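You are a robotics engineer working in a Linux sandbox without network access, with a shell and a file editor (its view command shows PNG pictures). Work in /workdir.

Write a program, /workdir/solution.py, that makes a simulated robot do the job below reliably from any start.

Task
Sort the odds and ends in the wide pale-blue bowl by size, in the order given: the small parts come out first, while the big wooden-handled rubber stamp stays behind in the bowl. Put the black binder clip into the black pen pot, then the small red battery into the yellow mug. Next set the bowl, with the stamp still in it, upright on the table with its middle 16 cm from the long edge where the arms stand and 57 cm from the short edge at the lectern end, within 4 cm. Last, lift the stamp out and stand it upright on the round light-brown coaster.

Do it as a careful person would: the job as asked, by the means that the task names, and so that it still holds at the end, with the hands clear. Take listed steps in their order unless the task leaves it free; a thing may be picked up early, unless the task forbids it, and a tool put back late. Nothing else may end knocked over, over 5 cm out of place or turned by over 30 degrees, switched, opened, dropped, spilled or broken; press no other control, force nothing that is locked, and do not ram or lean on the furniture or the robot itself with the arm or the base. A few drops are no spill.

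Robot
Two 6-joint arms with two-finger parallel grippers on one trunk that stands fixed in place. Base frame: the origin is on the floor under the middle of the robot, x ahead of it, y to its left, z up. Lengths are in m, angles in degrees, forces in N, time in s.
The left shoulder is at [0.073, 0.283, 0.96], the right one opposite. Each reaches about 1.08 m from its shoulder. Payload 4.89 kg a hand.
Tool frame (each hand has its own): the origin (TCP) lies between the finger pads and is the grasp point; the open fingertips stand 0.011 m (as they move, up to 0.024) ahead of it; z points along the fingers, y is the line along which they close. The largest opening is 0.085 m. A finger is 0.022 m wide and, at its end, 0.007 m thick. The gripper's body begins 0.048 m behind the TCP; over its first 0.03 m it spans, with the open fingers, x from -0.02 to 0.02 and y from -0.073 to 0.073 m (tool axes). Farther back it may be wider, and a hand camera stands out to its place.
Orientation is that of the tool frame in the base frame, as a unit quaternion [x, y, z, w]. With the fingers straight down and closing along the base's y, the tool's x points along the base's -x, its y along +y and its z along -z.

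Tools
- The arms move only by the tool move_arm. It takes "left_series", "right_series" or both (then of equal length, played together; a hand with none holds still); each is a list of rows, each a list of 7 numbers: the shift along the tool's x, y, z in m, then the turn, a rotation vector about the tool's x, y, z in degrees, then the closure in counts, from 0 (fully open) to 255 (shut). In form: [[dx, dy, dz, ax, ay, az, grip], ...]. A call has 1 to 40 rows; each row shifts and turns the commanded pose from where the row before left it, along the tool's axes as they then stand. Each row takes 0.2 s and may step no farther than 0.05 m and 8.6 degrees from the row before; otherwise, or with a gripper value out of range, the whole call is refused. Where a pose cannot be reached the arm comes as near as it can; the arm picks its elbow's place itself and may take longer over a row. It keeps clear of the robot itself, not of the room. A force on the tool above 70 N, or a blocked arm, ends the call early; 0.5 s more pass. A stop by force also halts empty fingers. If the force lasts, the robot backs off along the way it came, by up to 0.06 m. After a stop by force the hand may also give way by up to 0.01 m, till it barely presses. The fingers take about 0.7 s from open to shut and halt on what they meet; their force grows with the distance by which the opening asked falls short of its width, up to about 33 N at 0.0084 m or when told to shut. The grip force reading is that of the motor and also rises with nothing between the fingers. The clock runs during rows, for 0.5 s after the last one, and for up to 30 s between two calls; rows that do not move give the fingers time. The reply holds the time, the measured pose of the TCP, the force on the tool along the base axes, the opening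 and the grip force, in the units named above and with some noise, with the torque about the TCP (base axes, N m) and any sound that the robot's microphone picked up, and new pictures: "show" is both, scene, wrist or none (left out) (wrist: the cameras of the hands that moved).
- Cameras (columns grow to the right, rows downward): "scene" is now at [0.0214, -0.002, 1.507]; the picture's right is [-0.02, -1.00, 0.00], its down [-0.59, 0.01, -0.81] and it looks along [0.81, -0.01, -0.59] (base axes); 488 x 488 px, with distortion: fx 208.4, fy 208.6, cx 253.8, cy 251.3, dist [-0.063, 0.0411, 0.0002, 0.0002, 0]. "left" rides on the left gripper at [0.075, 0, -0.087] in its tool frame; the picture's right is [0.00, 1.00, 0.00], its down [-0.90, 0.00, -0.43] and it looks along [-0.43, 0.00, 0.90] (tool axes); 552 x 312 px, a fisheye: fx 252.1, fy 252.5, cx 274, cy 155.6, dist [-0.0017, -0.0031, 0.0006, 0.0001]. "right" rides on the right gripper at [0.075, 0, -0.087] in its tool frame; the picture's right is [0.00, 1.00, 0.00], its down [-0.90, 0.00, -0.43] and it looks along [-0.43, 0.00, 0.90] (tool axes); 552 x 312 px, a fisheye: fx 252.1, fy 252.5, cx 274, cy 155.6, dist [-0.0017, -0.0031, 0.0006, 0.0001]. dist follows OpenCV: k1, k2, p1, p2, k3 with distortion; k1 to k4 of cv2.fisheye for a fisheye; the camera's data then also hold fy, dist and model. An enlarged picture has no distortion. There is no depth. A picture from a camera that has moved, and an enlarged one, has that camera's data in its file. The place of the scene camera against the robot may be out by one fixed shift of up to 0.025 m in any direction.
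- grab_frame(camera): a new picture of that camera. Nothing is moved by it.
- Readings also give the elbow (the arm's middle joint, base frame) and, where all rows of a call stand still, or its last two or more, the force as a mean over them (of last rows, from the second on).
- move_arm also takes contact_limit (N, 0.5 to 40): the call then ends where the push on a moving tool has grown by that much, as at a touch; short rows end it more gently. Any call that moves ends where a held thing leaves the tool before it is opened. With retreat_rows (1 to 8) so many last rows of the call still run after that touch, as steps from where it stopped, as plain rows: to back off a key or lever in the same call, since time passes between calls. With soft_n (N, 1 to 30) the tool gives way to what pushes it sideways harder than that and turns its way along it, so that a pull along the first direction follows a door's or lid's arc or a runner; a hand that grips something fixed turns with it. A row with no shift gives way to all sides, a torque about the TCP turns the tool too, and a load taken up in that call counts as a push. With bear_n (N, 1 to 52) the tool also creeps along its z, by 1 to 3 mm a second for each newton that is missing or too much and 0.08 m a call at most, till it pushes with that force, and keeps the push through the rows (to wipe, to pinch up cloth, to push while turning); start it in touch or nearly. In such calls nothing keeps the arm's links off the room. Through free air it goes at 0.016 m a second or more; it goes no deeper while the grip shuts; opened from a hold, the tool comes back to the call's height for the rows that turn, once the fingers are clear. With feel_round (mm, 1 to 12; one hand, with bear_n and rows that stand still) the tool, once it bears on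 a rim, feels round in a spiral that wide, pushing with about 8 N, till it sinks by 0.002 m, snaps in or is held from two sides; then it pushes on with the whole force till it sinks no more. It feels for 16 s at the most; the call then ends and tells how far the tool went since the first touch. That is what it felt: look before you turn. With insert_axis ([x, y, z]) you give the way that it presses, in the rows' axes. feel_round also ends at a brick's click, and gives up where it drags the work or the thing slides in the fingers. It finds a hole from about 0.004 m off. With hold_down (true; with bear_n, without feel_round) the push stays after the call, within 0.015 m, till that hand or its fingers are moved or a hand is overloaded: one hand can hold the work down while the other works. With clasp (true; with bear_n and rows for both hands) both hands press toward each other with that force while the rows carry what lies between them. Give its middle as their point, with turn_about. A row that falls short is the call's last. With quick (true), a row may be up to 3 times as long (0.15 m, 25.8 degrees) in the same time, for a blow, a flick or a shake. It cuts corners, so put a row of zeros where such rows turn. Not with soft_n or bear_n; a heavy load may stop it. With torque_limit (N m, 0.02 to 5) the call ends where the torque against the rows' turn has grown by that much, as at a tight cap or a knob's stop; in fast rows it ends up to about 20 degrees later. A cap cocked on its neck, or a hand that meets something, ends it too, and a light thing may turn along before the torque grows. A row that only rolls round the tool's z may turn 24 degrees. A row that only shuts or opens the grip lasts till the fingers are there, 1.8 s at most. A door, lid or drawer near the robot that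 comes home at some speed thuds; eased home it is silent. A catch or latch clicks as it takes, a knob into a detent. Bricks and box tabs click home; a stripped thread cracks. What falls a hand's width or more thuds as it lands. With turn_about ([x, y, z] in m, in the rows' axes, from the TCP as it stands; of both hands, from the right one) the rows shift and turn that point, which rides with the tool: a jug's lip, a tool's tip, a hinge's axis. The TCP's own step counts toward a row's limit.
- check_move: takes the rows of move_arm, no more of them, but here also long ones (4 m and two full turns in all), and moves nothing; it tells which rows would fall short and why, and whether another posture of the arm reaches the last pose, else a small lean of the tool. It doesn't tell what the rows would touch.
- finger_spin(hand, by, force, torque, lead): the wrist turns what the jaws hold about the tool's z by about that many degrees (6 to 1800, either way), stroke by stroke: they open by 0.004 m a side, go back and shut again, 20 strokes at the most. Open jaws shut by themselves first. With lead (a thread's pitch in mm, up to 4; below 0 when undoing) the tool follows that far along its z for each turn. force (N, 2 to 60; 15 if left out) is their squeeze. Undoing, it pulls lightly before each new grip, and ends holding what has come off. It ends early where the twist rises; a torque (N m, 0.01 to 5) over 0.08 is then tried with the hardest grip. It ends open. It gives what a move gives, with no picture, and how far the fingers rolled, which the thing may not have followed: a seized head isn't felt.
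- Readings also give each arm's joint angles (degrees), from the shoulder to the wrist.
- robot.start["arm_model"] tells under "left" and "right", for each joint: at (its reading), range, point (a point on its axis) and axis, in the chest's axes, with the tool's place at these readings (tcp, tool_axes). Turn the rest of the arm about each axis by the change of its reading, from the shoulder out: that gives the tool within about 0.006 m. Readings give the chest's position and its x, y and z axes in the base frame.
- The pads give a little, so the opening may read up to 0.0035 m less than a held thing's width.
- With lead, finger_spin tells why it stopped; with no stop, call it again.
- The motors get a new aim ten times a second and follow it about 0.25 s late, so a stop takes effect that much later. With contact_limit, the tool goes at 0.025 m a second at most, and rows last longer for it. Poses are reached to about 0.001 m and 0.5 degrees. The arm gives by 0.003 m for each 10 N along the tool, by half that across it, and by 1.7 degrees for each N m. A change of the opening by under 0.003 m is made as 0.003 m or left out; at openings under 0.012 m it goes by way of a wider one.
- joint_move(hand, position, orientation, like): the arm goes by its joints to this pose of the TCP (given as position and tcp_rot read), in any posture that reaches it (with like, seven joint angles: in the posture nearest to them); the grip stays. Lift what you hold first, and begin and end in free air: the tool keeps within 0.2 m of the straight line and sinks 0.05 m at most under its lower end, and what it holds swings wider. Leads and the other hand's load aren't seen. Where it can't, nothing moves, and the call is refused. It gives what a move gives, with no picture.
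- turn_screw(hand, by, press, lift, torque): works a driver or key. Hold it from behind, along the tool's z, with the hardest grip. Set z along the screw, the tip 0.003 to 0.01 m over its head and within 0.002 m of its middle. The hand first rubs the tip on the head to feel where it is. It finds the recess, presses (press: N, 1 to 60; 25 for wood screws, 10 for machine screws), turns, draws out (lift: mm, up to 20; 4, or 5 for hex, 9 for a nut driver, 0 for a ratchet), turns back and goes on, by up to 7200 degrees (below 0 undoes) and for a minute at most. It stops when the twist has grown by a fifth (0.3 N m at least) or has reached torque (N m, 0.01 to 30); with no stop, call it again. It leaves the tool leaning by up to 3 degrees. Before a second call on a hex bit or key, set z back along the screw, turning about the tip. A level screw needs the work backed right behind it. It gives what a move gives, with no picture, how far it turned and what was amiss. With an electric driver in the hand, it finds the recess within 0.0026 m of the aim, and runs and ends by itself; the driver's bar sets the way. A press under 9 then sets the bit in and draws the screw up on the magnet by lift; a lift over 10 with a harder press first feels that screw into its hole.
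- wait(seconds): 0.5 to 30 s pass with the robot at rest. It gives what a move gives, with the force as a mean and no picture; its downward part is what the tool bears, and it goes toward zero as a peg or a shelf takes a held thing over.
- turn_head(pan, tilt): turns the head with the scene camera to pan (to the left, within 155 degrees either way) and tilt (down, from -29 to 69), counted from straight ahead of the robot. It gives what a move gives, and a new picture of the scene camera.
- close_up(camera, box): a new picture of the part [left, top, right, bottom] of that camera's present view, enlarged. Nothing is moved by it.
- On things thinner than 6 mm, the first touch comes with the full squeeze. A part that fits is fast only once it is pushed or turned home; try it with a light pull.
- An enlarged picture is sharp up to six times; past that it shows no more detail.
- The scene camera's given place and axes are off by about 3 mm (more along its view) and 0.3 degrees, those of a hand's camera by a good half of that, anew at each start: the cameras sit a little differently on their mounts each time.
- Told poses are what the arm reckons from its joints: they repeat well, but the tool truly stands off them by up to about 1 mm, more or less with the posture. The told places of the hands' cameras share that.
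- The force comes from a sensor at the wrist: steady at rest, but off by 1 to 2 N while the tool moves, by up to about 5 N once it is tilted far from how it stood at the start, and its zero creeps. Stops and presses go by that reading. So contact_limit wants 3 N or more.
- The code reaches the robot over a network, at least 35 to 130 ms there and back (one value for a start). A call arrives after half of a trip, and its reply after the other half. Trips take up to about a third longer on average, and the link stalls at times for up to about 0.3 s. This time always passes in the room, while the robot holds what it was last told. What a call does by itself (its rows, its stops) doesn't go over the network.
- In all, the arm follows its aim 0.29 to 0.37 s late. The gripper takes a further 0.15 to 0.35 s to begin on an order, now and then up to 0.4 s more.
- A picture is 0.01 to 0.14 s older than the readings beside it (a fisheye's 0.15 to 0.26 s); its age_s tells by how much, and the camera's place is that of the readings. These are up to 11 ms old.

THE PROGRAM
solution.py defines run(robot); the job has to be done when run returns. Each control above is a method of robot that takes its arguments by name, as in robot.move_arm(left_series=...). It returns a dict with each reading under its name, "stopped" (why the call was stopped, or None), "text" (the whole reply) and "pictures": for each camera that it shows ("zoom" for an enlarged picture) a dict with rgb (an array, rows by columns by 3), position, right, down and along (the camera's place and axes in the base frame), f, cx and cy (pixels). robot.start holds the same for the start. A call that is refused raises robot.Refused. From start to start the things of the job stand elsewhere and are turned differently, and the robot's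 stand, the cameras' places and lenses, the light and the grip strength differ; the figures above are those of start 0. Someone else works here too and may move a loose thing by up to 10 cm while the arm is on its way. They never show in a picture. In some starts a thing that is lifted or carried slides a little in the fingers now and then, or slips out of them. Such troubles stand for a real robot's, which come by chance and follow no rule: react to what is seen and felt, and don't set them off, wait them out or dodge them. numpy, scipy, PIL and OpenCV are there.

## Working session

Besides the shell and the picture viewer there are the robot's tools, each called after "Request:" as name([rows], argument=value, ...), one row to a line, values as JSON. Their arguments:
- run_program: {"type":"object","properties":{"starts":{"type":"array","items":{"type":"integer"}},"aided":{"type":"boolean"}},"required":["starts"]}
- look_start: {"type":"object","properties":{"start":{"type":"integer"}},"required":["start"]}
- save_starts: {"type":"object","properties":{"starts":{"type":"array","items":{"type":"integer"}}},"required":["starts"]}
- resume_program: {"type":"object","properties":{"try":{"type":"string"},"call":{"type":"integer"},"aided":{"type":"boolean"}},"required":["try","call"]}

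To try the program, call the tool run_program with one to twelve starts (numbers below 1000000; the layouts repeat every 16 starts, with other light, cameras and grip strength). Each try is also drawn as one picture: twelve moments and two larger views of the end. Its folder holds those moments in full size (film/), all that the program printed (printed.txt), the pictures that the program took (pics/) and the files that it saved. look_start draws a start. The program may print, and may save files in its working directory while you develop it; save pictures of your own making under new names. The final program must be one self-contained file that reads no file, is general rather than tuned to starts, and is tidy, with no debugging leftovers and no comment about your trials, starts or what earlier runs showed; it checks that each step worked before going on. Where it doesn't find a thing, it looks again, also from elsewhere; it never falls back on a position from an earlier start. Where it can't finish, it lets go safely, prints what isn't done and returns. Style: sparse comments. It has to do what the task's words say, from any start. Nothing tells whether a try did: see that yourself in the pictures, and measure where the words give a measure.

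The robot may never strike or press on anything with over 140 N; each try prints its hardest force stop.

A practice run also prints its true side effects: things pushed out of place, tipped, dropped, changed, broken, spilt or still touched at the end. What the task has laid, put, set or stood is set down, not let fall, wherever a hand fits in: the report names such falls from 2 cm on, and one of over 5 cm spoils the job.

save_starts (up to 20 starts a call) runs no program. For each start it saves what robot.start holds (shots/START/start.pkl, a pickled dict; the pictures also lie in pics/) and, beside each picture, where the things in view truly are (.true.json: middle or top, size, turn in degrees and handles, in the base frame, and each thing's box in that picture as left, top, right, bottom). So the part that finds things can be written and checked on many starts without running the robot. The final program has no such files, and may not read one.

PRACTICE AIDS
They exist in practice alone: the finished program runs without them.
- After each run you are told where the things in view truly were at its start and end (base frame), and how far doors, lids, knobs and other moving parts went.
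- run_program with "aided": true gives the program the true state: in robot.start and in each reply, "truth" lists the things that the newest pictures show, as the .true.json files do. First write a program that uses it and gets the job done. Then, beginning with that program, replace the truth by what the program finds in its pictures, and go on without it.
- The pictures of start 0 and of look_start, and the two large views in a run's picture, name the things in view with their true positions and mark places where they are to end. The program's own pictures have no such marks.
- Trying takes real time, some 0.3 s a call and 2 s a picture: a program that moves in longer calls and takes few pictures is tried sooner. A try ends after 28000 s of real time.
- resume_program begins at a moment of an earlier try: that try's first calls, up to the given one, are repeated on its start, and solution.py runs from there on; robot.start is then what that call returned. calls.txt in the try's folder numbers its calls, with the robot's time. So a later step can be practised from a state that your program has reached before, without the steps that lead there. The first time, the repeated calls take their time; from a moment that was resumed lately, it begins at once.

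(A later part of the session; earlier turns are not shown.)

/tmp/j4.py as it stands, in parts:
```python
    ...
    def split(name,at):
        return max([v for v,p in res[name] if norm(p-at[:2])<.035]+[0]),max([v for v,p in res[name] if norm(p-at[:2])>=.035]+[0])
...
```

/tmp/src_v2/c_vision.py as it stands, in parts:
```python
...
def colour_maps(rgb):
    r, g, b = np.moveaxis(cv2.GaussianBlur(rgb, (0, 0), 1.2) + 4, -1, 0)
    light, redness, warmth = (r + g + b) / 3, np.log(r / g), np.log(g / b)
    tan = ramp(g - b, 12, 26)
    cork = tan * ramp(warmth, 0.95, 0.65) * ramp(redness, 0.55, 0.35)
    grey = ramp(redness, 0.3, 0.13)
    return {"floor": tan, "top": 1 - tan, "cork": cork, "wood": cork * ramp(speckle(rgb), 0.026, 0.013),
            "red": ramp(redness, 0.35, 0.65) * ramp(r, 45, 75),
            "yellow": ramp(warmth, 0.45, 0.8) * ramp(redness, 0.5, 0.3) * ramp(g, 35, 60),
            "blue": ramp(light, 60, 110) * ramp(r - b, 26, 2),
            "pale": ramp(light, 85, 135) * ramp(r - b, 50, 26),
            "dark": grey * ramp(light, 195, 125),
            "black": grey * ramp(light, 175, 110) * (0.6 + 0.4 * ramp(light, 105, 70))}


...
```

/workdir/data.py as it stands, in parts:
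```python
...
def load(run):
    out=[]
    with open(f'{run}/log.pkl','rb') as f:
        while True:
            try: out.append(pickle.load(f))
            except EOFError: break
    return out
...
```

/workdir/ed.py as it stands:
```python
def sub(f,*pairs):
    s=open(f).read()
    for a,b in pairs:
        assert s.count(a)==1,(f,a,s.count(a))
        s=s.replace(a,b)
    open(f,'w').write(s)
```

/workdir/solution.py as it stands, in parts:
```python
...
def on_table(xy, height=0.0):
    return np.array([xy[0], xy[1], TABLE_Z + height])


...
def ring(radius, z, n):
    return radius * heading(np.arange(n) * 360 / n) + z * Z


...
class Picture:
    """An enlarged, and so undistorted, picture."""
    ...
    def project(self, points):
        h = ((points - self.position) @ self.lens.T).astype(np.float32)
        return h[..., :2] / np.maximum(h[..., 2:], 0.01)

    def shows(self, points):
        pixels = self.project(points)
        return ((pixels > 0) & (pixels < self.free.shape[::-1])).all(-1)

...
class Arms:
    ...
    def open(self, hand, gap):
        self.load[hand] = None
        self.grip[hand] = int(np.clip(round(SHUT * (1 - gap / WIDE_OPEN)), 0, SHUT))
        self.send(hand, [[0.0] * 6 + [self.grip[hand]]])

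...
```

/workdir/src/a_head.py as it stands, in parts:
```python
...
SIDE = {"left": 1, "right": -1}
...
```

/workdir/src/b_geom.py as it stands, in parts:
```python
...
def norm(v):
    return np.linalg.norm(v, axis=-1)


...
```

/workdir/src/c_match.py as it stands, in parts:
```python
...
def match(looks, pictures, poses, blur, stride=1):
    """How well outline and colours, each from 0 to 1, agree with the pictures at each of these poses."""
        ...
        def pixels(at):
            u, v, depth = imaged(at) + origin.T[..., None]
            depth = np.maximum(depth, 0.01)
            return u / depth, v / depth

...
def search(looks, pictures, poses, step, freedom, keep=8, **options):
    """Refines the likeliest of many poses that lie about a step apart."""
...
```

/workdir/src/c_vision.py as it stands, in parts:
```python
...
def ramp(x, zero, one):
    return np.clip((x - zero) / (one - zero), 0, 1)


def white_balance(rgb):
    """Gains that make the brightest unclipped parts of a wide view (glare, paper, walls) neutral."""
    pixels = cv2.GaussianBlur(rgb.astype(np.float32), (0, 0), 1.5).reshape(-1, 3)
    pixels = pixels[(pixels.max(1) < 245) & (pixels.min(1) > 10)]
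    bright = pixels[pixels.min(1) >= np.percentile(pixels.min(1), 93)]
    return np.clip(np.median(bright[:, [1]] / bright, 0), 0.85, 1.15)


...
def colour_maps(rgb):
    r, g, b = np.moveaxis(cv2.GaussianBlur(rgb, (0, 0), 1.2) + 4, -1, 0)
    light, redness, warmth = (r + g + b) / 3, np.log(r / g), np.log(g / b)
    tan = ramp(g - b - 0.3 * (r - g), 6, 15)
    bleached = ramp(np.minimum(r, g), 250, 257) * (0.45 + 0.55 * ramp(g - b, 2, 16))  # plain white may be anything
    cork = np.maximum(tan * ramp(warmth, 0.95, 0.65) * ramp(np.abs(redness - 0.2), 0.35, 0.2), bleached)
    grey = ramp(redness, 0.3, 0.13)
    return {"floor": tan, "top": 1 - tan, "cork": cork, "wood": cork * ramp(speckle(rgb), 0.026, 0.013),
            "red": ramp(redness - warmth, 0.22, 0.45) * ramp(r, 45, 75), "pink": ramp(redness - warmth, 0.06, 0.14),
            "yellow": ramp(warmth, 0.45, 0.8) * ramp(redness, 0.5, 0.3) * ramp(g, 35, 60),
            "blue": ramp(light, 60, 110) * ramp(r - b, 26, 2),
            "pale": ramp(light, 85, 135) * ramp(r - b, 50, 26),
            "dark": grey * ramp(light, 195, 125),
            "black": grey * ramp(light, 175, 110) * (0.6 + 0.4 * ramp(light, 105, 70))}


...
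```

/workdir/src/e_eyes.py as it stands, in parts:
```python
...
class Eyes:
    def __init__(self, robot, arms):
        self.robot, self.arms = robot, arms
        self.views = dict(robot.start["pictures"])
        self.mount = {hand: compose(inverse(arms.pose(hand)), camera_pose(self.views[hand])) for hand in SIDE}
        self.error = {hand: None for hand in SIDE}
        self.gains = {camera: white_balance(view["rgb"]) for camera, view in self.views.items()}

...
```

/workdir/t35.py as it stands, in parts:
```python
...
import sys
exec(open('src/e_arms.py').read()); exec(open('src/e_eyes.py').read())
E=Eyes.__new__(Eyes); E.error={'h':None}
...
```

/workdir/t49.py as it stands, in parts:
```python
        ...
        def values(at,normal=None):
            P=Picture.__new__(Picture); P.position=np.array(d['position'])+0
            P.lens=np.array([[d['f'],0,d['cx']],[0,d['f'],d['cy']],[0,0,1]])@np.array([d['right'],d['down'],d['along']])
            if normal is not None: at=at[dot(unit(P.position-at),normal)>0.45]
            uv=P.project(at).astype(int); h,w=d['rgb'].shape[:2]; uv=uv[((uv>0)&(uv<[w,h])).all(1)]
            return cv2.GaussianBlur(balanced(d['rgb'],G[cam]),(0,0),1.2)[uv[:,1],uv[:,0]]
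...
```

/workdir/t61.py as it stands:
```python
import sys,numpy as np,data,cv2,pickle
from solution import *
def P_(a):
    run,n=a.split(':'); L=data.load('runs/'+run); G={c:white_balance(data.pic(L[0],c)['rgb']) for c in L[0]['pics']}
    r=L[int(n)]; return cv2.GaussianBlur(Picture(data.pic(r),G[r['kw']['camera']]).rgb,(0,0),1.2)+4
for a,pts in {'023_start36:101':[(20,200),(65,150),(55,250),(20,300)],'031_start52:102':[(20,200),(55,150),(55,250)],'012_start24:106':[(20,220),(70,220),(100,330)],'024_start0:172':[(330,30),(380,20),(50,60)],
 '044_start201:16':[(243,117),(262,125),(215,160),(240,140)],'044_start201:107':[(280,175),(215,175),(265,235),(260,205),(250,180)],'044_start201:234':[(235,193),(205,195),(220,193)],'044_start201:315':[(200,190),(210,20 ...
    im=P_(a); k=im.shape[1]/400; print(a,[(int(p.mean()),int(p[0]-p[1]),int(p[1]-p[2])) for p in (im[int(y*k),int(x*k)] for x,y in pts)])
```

View /workdir/v/m.png

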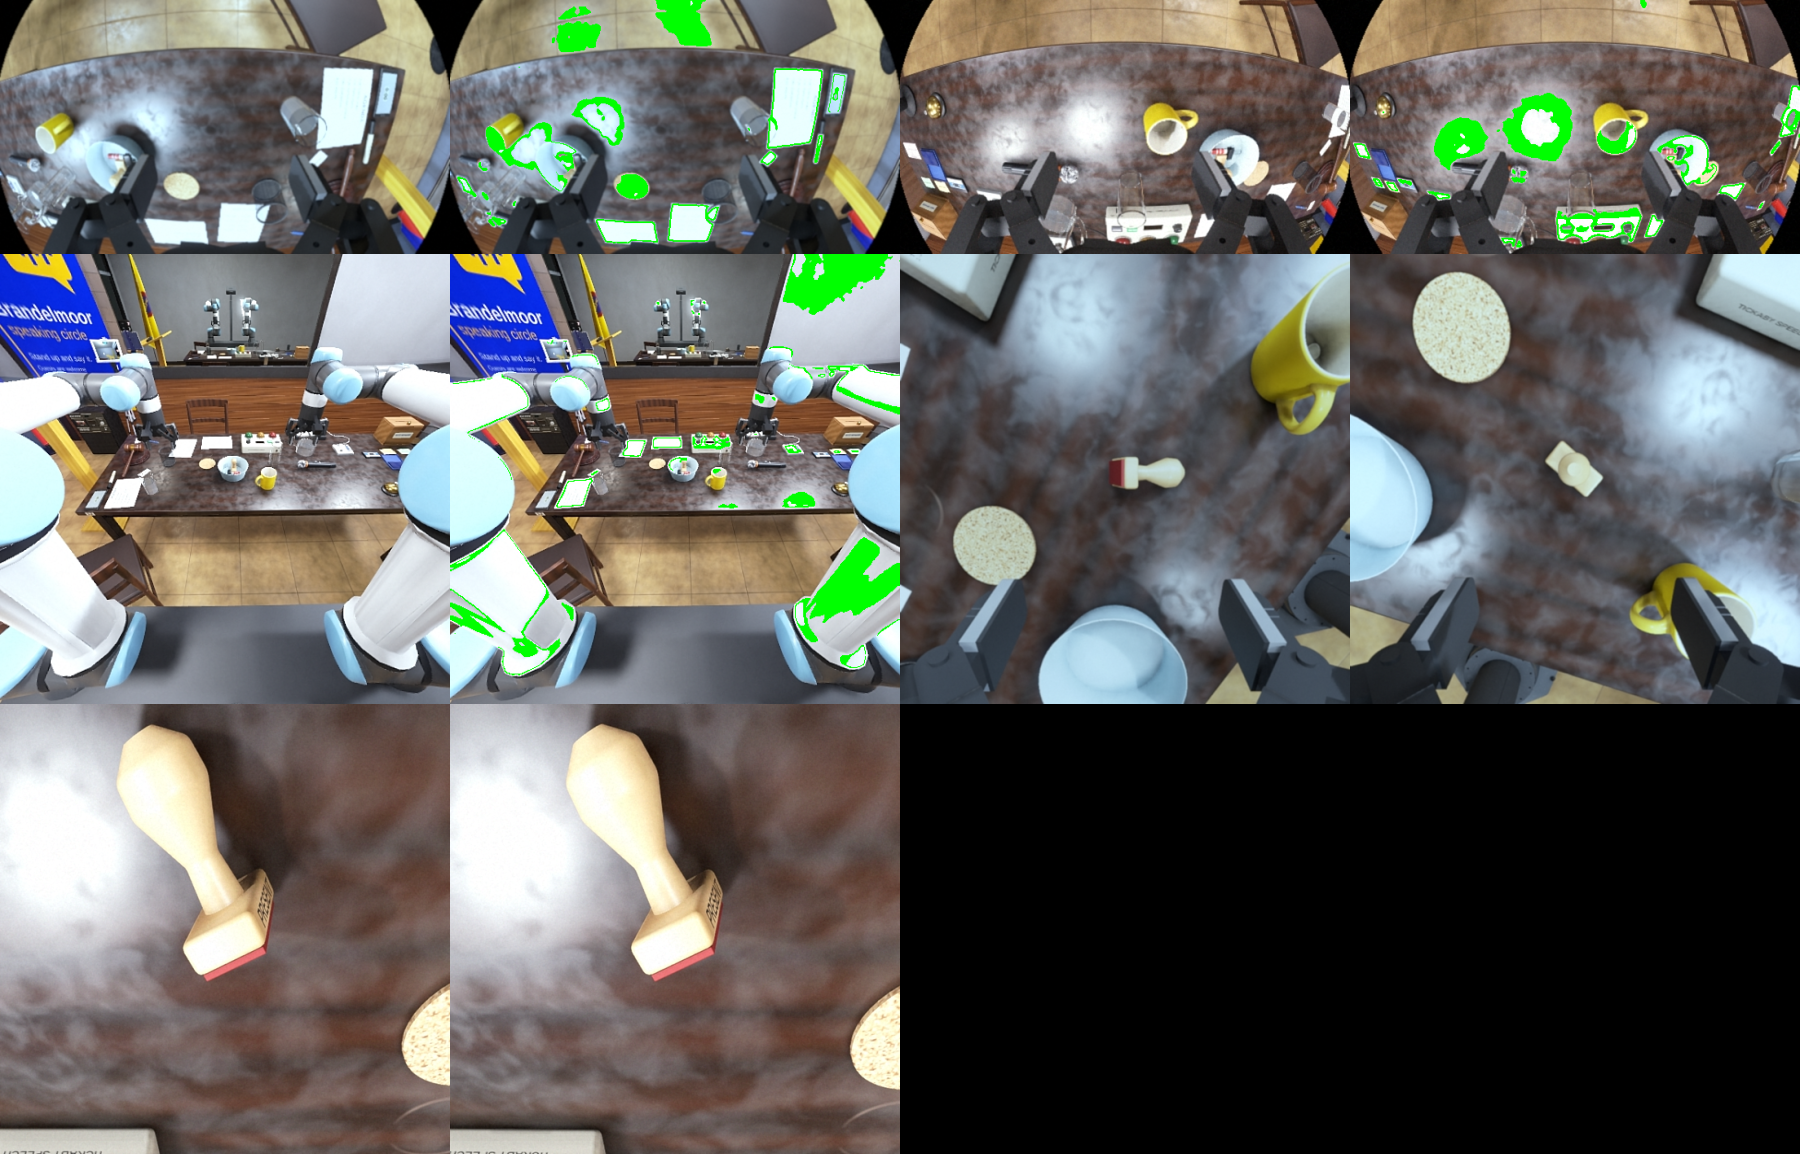

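```bash
cd /workdir && cat > t63.py <<'E'
import glob,pickle,sys,numpy as np,data,cv2
from multiprocessing import Pool
from solution import *
def job(run):
    L=data.load(run); out={}
    for i,r in enumerate(L[:-1]):
        if r['call']!='close_up' or r['kw']['camera']=='scene' or 'bowl' not in r['truth']: continue
        cam=r['kw']['camera']; tag=r['tag'].split()
        if not(tag[:1]==['look_into_bowl'] or tag[:1]==['find_round'] and tag[-1]=='bowl') or len(out.get(cam,[]))>3: continue
        d=data.pic(r); P=Picture(d,np.ones(3)); c=on_table(np.array(r['truth']['bowl']['centre'])); pts=np.vstack([c+ring(.079,.055,90),c+ring(.074,.035,90)]); pts=pts[P.shows(pts)]
        uv=P.project(pts).astype(int); s=cv2.GaussianBlur(P.rgb,(0,0),1.5)[uv[:,1],uv[:,0]]; s=s[(s.max(1)<240)&(s.min(1)>60)]
        out.setdefault(cam,[]).append(s)
    return [(run,cam,data.pic(L[0],cam)['rgb'],np.median(np.log(np.vstack(s)[:,[0,2]]/np.vstack(s)[:,[1]]),0)) for cam,s in out.items() if len(np.vstack(s))>40]
if __name__=='__main__':
    runs={r.split('start')[1]:r for r in sorted(glob.glob('runs/0[1234][0-9]_start*')) if glob.glob(r+'/log.pkl') and r[5:8] not in('030','041','042','043','035')}
    with Pool(2) as pool: R=[x for o in pool.map(job,list(runs.values())) for x in o]
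    pickle.dump(R,open('/tmp/wb.pkl','wb')); print(len(R))
E
PYTHONPATH=.:$PYTHONPATH python t63.py; cat > t64.py <<'E'
import pickle,numpy as np,cv2
R=pickle.load(open('/tmp/wb.pkl','rb'))
def bright(rgb,pc=93,top=0):
    p=cv2.GaussianBlur(rgb.astype(np.float32),(0,0),1.5)[int(top*len(rgb)):].reshape(-1,3); p=p[(p.max(1)<245)&(p.min(1)>10)]; b=p[p.min(1)>=np.percentile(p.min(1),pc)]; return np.log(b[:,[0,2]]/b[:,[1]])
def mode(c,s=0.03):
    c=c[::max(1,len(c)//1500)]; w=np.exp(-((c[:,None]-c)**2).sum(-1)/2/s**2); i=w.sum(1).argmax(); return w[i]@c/w[i].sum()
def quant(c,q):
    w=c[:,0]-c[:,1]; lo,hi=np.percentile(w,q); return np.median(c[(w>=lo)&(w<=hi)],0)
def fingers(rgb):
    p=cv2.GaussianBlur(rgb.astype(np.float32),(0,0),1.5); p=np.vstack([p[200:260,130:160].reshape(-1,3),p[200:260,388:418].reshape(-1,3)])+2; return np.median(np.log(p[:,[0,2]]/p[:,[1]]),0)
E={'none':lambda i:np.zeros(2),'cur':lambda i:np.median(bright(i),0),'mode':lambda i:mode(bright(i)),'mode80':lambda i:mode(bright(i,80)),'top.25':lambda i:np.median(bright(i,93,.25),0),'top.3 85':lambda i:np.median(bright(i,85,.3),0),
 'q10-50':lambda i:quant(bright(i),(10,50)),'q5-60':lambda i:quant(bright(i),(5,60)),'q10-40 85':lambda i:quant(bright(i,85),(10,40)),'q5-25 70':lambda i:quant(bright(i,70),(5,25)),'q5-15 50':lambda i:quant(bright(i,50),(5,15)),'fingers':fingers}
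for k,f in E.items():
    e=np.array([f(r[2]) for r in R]); d=np.array([r[3] for r in R])-e; m=np.median(d,0); w=(d-m)@[1,-1]
    print(k.ljust(10),'bowl',m.round(3),'std',d.std(0).round(3),'warm err',np.percentile(w,[0,2,10,90,98,100]).round(3),'201:',[round(float(x),3) for x,r in zip(w,R) if '201' in r[0]])
E
python t64.py
```

```text
135
none       bowl [-0.103  0.025] std [0.037 0.031] warm err [-0.234 -0.15  -0.057  0.073  0.147  0.278] 201: [-0.234, -0.026]
cur        bowl [-0.104  0.028] std [0.016 0.013] warm err [-0.177 -0.051 -0.027  0.022  0.035  0.04 ] 201: [-0.177, -0.007]
mode       bowl [-0.105  0.028] std [0.016 0.017] warm err [-0.264 -0.046 -0.024  0.022  0.034  0.037] 201: [-0.264, -0.008]
mode80     bowl [-0.122  0.028] std [0.016 0.01 ] warm err [-0.064 -0.036 -0.026  0.027  0.039  0.051] 201: [-0.001, 0.004]
top.25     bowl [-0.101  0.028] std [0.014 0.01 ] warm err [-0.073 -0.047 -0.03   0.021  0.034  0.038] 201: [-0.073, -0.012]
top.3 85   bowl [-0.112  0.028] std [0.015 0.009] warm err [-0.06  -0.042 -0.023  0.022  0.035  0.041] 201: [-0.041, -0.0]
q10-50     bowl [-0.099  0.023] std [0.014 0.011] warm err [-0.111 -0.043 -0.025  0.022  0.034  0.038] 201: [-0.111, -0.009]
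q5-60      bowl [-0.098  0.023] std [0.014 0.011] warm err [-0.121 -0.046 -0.025  0.021  0.033  0.037] 201: [-0.121, -0.009]
q10-40 85  bowl [-0.104  0.023] std [0.015 0.009] warm err [-0.048 -0.039 -0.018  0.027  0.035  0.043] 201: [-0.034, -0.003]
q5-25 70   bowl [-0.105  0.021] std [0.015 0.009] warm err [-0.048 -0.039 -0.02   0.024  0.034  0.046] 201: [-0.026, -0.004]
q5-15 50   bowl [-0.106  0.021] std [0.014 0.009] warm err [-0.046 -0.033 -0.019  0.026  0.035  0.048] 201: [-0.016, -0.001]
fingers    bowl [-0.156  0.042] std [0.037 0.043] warm err [-0.239 -0.184 -0.137  0.075  0.103  0.115] 201: [0.006, 0.086]
```

```bash
cd /workdir && cat > t65.py <<'E'
import pickle,glob,numpy as np,cv2
exec(open('t64.py').read().split('for k,f')[0])
S=[(f,pickle.load(open(f,'rb'))['pictures']) for f in sorted(glob.glob('shots/*/start.pkl'))]; print(len(S))
E['q20-50 80']=lambda i:quant(bright(i,80),(20,50)); E['q20-40 80']=lambda i:quant(bright(i,80),(20,40));E['q15-45 85']=lambda i:quant(bright(i,85),(15,45))
for cam in('scene','left','right'):
    ref=np.array([E['cur'](p[cam]['rgb']) for f,p in S])
    for k in('q10-40 85','q15-45 85','q20-40 80','q5-25 70','q5-15 50'):
        d=np.array([E[k](p[cam]['rgb']) for f,p in S])-ref; w=d@[1,-1]; print(cam,k.ljust(10),np.median(d,0).round(3),np.percentile(w,[0,2,10,50,90,100]).round(3),S[w.argmin()][0])
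for k in ('q20-50 80','q20-40 80','q15-45 85'):
    e=np.array([E[k](r[2]) for r in R]); d=np.array([r[3] for r in R])-e; m=np.median(d,0); w=(d-m)@[1,-1]
    print(k.ljust(10),'bowl',m.round(3),'std',d.std(0).round(3),'warm err',np.percentile(w,[0,2,10,90,98,100]).round(3))
E
python t65.py
```

```text
96
scene q10-40 85  [-0.003  0.023] [-0.326 -0.236 -0.114 -0.025 -0.006 -0.003] shots/218/start.pkl
scene q15-45 85  [-0.002  0.019] [-0.281 -0.201 -0.066 -0.019 -0.004 -0.001] shots/218/start.pkl
scene q20-40 80  [-0.001  0.022] [-0.234 -0.192 -0.087 -0.021 -0.003  0.002] shots/218/start.pkl
scene q5-25 70   [-0.034  0.041] [-0.384 -0.35  -0.25  -0.078 -0.029 -0.011] shots/272/start.pkl
scene q5-15 50   [-0.058  0.053] [-0.388 -0.368 -0.269 -0.12  -0.044 -0.014] shots/264/start.pkl
left q10-40 85  [-0.002  0.003] [-0.147 -0.06  -0.02  -0.005 -0.002  0.001] shots/201/start.pkl
left q15-45 85  [0.001 0.001] [-0.104 -0.048 -0.013 -0.001  0.003  0.012] shots/201/start.pkl
left q20-40 80  [0.006 0.001] [-0.086 -0.027 -0.008  0.005  0.015  0.028] shots/201/start.pkl
left q5-25 70   [-0.002  0.004] [-0.157 -0.067 -0.027 -0.006 -0.002 -0.001] shots/201/start.pkl
left q5-15 50   [-0.002  0.004] [-0.167 -0.069 -0.028 -0.007 -0.002 -0.   ] shots/201/start.pkl
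right q10-40 85  [-0.     0.003] [-0.05  -0.031 -0.018 -0.004 -0.001  0.   ] shots/260/start.pkl
right q15-45 85  [0.003 0.002] [-0.046 -0.026 -0.014  0.001  0.004  0.008] shots/260/start.pkl
right q20-40 80  [0.011 0.002] [-0.04  -0.021 -0.01   0.008  0.016  0.026] shots/260/start.pkl
right q5-25 70   [0.001 0.004] [-0.054 -0.035 -0.021 -0.004 -0.     0.002] shots/260/start.pkl
right q5-15 50   [0.001 0.004] [-0.06  -0.039 -0.023 -0.006  0.     0.003] shots/260/start.pkl
q20-50 80  bowl [-0.118  0.028] std [0.018 0.012] warm err [-0.112 -0.059 -0.027  0.027  0.039  0.054]
q20-40 80  bowl [-0.113  0.027] std [0.017 0.011] warm err [-0.084 -0.052 -0.025  0.025  0.039  0.05 ]
q15-45 85  bowl [-0.108  0.025] std [0.016 0.009] warm err [-0.072 -0.047 -0.021  0.026  0.037  0.045]
```

```bash
cd /workdir && PYTHONPATH=. python - <<'E'
import ed
ed.sub('src/c_vision.py',('''    tan = ramp(g - b - 0.3 * (r - g), 6, 15)
''','''    tan = ramp(g - b, 12, 26)
'''),('''def white_balance(rgb):
    """Gains that make the brightest unclipped parts of a wide view (glare, paper, walls) neutral."""
''','''def white_balance(rgb, on_hand):
    """Gains that make the bright, unclipped parts of a wide view (glare, paper, walls) neutral."""
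'''),('''    bright = pixels[pixels.min(1) >= np.percentile(pixels.min(1), 93)]
''','''    bright = pixels[pixels.min(1) >= np.percentile(pixels.min(1), 70 if on_hand else 93)]
    if on_hand:  # only the cooler parts, as it looks down on a tan floor
        bright = bright[np.argsort(bright[:, 0] / bright[:, 2])[len(bright) // 20:len(bright) // 4]]
'''))
ed.sub('src/e_eyes.py',('white_balance(view["rgb"])','white_balance(view["rgb"], camera in SIDE)'))
E
sed -i "s/white_balance(data.pic(L\[0\],c)\['rgb'\])/white_balance(data.pic(L[0],c)['rgb'],c in SIDE)/" t45.py t5[3-7].py t6[01].py
./build.sh; PYTHONPATH=.:$PYTHONPATH python t53.py runs/044_start201 | grep TRUE;  PYTHONPATH=.:$PYTHONPATH python t61.py; PYTHONPATH=.:$PYTHONPATH python t57.py
```

```text
1754 solution.py
044_start201 18 left bowl ok 0.36 0.92 tilt 0 err [-1.  0.  0.] TRUE
044_start201 71 right bowl ok 0.37 0.94 tilt 0 err [-1. -3.  0.] TRUE
044_start201 84 right bowl ok 0.40 0.97 tilt 0 err [-2.  0.  0.] TRUE
044_start201 107 left bowl ok 0.40 0.86 tilt 0 err [-2.  1.  0.] TRUE
044_start201 119 left bowl ok 0.37 0.95 tilt 0 err [-2.  0.  0.] TRUE
044_start201 134 left bowl ok 0.41 0.96 tilt 0 err [-2.  0.  0.] TRUE
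044_start201 146 left bowl ok 0.36 0.96 tilt 0 err [-2.  0.  0.] TRUE
044_start201 161 left bowl ok 0.41 0.94 tilt 0 err [-2.  1.  0.] TRUE
044_start201 167 left bowl ok 0.37 0.96 tilt 0 err [-1.  0.  0.] TRUE
044_start201 179 left bowl ok 0.39 0.95 tilt 0 err [-2.  1.  0.] TRUE
044_start201 184 right bowl ok 0.31 0.92 tilt 0 err [-1.  0.  0.] TRUE
044_start201 200 left bowl ok 0.39 0.89 tilt 105 err [-2.  0. -0.] TRUE
044_start201 212 left bowl ok 0.38 0.90 tilt 105 err [-2.  1. -0.] TRUE
044_start201 218 right bowl ok 0.46 0.90 tilt 105 err [-2. -0. -0.] TRUE
044_start201 259 right open ok 0.43 0.90 tilt 105 err [-2. -0. -0.] TRUE
044_start201 298 right open ok 0.41 0.94 tilt 105 err [-2. -0. -0.] TRUE
044_start201 343 right open ok 0.37 0.88 tilt 0 err [-1. -1.  0.] TRUE
044_start201 367 left open ok 0.35 0.99 tilt 0 err [-1.  1.  0.] TRUE
023_start36:101 [(238, 1, 10), (84, 27, 26), (85, 18, 17), (227, 3, 12)]
031_start52:102 [(205, 2, 9), (83, 12, 15), (73, 15, 16)]
012_start24:106 [(132, 1, 12), (109, 19, 24), (148, 7, 17)]
024_start0:172 [(104, 22, 18), (152, 13, 16), (255, 0, 9)]
044_start201:16 [(221, 2, 29), (220, 3, 35), (215, 4, 34), (203, 11, 46)]
044_start201:107 [(212, 9, 26), (242, 0, 22), (232, 5, 35), (171, 22, 46), (196, 5, 36)]
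044_start201:234 [(214, 0, 22), (212, 0, 25), (215, 0, 21)]
044_start201:315 [(220, 4, 33), (210, 9, 40), (204, 11, 38)]
75
1265
```

```bash
cd /workdir && PYTHONPATH=.:$PYTHONPATH python t59.py | head -1; time PYTHONPATH=.:$PYTHONPATH python t45.py; python - <<'E'
import re,glob,numpy as np
for f in sorted(glob.glob('runs/0[234]*/out.txt')):
    last=''
    for l in open(f):
        if re.match(r' *[\d.]+ #',l): last=l.strip()
        m=re.search(r'stamp (ok|NO) +(-?[\d.]+) ([\d.]+) .* err \[(.*)\]',l)
        if not m: continue
        e=np.linalg.norm(eval('['+m[4]+']')); o,c=float(m[2]),float(m[3])
        if (e<8 and o<0.28) or (e>8 and o>=0.2 and c>0.45): print(f[5:-8],last[6:40].ljust(34),l.strip())
E
```

```text
old     stamp [0.61 0.71 0.74 0.84 0.94] coaster [0.82 0.94 0.97 1.  ] table tan [0.    0.01  0.04  0.053 0.099]
scene gains [1.01295    1.         0.99556666] [0.03140351 0.         0.02387563] [0.96100003 1.         0.92699999] [1.14199996 1.         1.04299998]
S-bowl 60 least (0.28, 0.55) outline [0.43 0.44 0.48 0.58] colour before [0.72 0.8  0.83 0.89] after [0.8  0.8  0.84 0.89]
S-coaster 60 least (0.3, 0.7) outline [0.38 0.4  0.43 0.54] colour before [0.77 0.77 0.81 0.98] after [0.78 0.78 0.82 0.99]
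S-mug 88 least (0.25, 0.55) outline [0.32 0.36 0.39 0.46] colour before [0.69 0.8  0.83 0.93] after [0.81 0.84 0.87 0.92]
S-pot 83 least (0.38, 0.5) outline [0.46 0.56 0.58 0.64] colour before [0.91 0.94 0.95 0.98] after [0.94 0.95 0.96 0.98]
battery 154 least (0.3, 0.45) outline [0.28 0.53 0.59 0.68] colour before [0.3  0.58 0.64 0.74] after [0.31 0.6  0.64 0.74]
bowl 264 least (0.28, 0.55) outline [0.49 0.52 0.54 0.58] colour before [0.02 0.73 1.   1.  ] after [0.72 0.93 1.   1.  ]
clip 86 least (0.36, 0.42) outline [0.12 0.29 0.48 0.59] colour before [0.42 0.49 0.68 0.7 ] after [0.42 0.49 0.7  0.7 ]
coaster 105 least (0.3, 0.7) outline [0.47 0.68 0.92 0.97] colour before [0.49 0.69 0.96 1.  ] after [0.85 0.94 0.98 1.  ]
mug 130 least (0.25, 0.55) outline [0.46 0.51 0.67 0.77] colour before [0.23 0.61 0.86 0.97] after [0.77 0.9  0.95 0.97]
pot 133 least (0.38, 0.5) outline [0.67 0.7  0.8  0.89] colour before [0.54 0.74 0.92 1.  ] after [0.69 0.83 0.94 1.  ]
stamp 285 least (0.2, 0.6) outline [0.32 0.38 0.42 0.49] colour before [0.49 0.63 0.77 0.9 ] after [0.63 0.73 0.81 0.91]
table 120 least (0.35, 0.65) outline [0.63 0.65 0.7  0.81] colour before [0.6  0.64 0.67 0.84] after [0.64 0.66 0.68 0.84]
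024_start3 #153 look_at left stamp            157 stamp ok  0.27 0.98 [0.934, 0.19, 0.756] tilt 0 err [1.8, 0.8, 0.5]
025_start34 #149 look_at left stamp            153 stamp NO  0.19 0.89 [0.898, 0.165, 0.784] tilt 105 err [3.8, -1.9, -3.3]
025_start44 #120 look_at left stamp            124 stamp NO  0.20 0.88 [0.91, 0.232, 0.765] tilt 90 err [-1.3, 3.7, -3.0]
028_start112 #97 look_at left stamp             101 stamp ok  0.27 0.94 [1.03, 0.042, 0.756] tilt 0 err [-0.4, 1.6, 0.5]
031_start48 #82 unmoved left                   83 stamp ok  0.26 0.84 [0.766, 0.212, 0.754] tilt 0 err [-1.9, 0.4, 0.5]
032_start49 #116 deliver stamp                 117 stamp ok  0.26 0.73 [0.766, 0.203, 0.835] tilt 1 err [-0.9, -0.1, -10.6]
035_start138 #65 find_round left bowl           69 stamp NO  0.27 0.52 [0.83, 0.044, 0.754] tilt 0 err [-0.8, -1.3, 0.5]
035_start138 #101 find_round left bowl          115 stamp ok  0.21 0.49 [0.994, -0.024, 0.765] tilt 90 err [201.3, -67.6, -27.0]
035_start138 #115 look_at left stamp            124 stamp ok  0.20 0.62 [1.117, -0.057, 0.75] tilt 0 err [286.2, -101.9, -3.5]
035_start138 #124 look_at right stamp           128 stamp ok  0.22 0.76 [1.132, -0.059, 0.794] tilt 39 err [277.8, -110.2, 31.8]
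035_start138 #138 look_at right stamp           146 stamp ok  0.24 0.79 [1.135, -0.048, 0.788] tilt 35 err [283.5, -102.4, 27.9]
035_start138 #150 back_off                      154 stamp ok  0.23 0.65 [1.109, -0.054, 0.75] tilt 0 err [277.6, -99.1, -3.5]
035_start138 #174 find_round left bowl          178 stamp NO  0.25 0.51 [0.831, 0.044, 0.754] tilt 0 err [-0.4, -0.9, 0.5]
035_start138 #181 look_at right stamp           185 stamp ok  0.27 0.70 [1.134, -0.057, 0.788] tilt 27 err [286.5, -107.7, 30.9]
035_start138 #189 back_off                      193 stamp ok  0.20 0.64 [1.109, -0.054, 0.75] tilt 0 err [278.4, -99.1, -3.5]
035_start138 #209 find_round left bowl          213 stamp NO  0.27 0.55 [0.83, 0.043, 0.754] tilt 0 err [-0.8, -1.5, 0.5]
035_start138 #222 look_at right stamp           226 stamp ok  0.24 0.69 [1.141, -0.065, 0.776] tilt 29 err [291.6, -109.8, 17.7]
035_start138 #238 look_at left stamp            242 stamp ok  0.22 0.77 [1.122, -0.057, 0.795] tilt 29 err [273.7, -94.7, 37.2]
035_start138 #265 find_round left bowl          271 stamp NO  0.25 0.49 [0.83, 0.044, 0.754] tilt 0 err [-0.7, -1.1, 0.5]
035_start138 #265 find_round left bowl          271 stamp ok  0.25 0.49 [0.83, 0.044, 0.754] tilt 0 err [-0.7, -1.1, 0.5]
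040_start138 #59 find_round left bowl           63 stamp NO  0.24 0.68 [0.83, 0.043, 0.754] tilt 0 err [-0.6, -1.6, 0.5]
040_start138 #59 find_round left bowl           63 stamp ok  0.24 0.68 [0.83, 0.043, 0.754] tilt 0 err [-0.6, -1.6, 0.5]
040_start267 #99 look_at left stamp             103 stamp ok  0.26 0.95 [0.985, 0.115, 0.756] tilt 0 err [-0.9, 0.5, 0.5]
044_start201 #266 back_off                      269 stamp NO  0.19 0.31 [0.783, -0.024, 0.784] tilt 105 err [-5.7, 4.3, -0.3]
044_start202 #152 deliver stamp                 153 stamp ok  0.41 0.68 [0.725, 0.266, 0.838] tilt 0 err [5.8, 3.6, -6.9]
044_start202 #190 deliver stamp                 191 stamp ok  0.40 0.90 [0.811, 0.069, 0.792] tilt 88 err [5.0, 7.8, -12.2]
044_start202 #234 find_round right bowl         244 stamp ok  0.23 0.56 [0.954, 0.397, 0.75] tilt 0 err [22.6, 2.3, 14.5]
044_start206 #182 deliver stamp                 183 stamp ok  0.48 0.89 [0.866, 0.009, 0.79] tilt 90 err [5.1, 4.9, -14.9]
real	2m21.668s
user	4m25.893s
sys	0m3.305s
```

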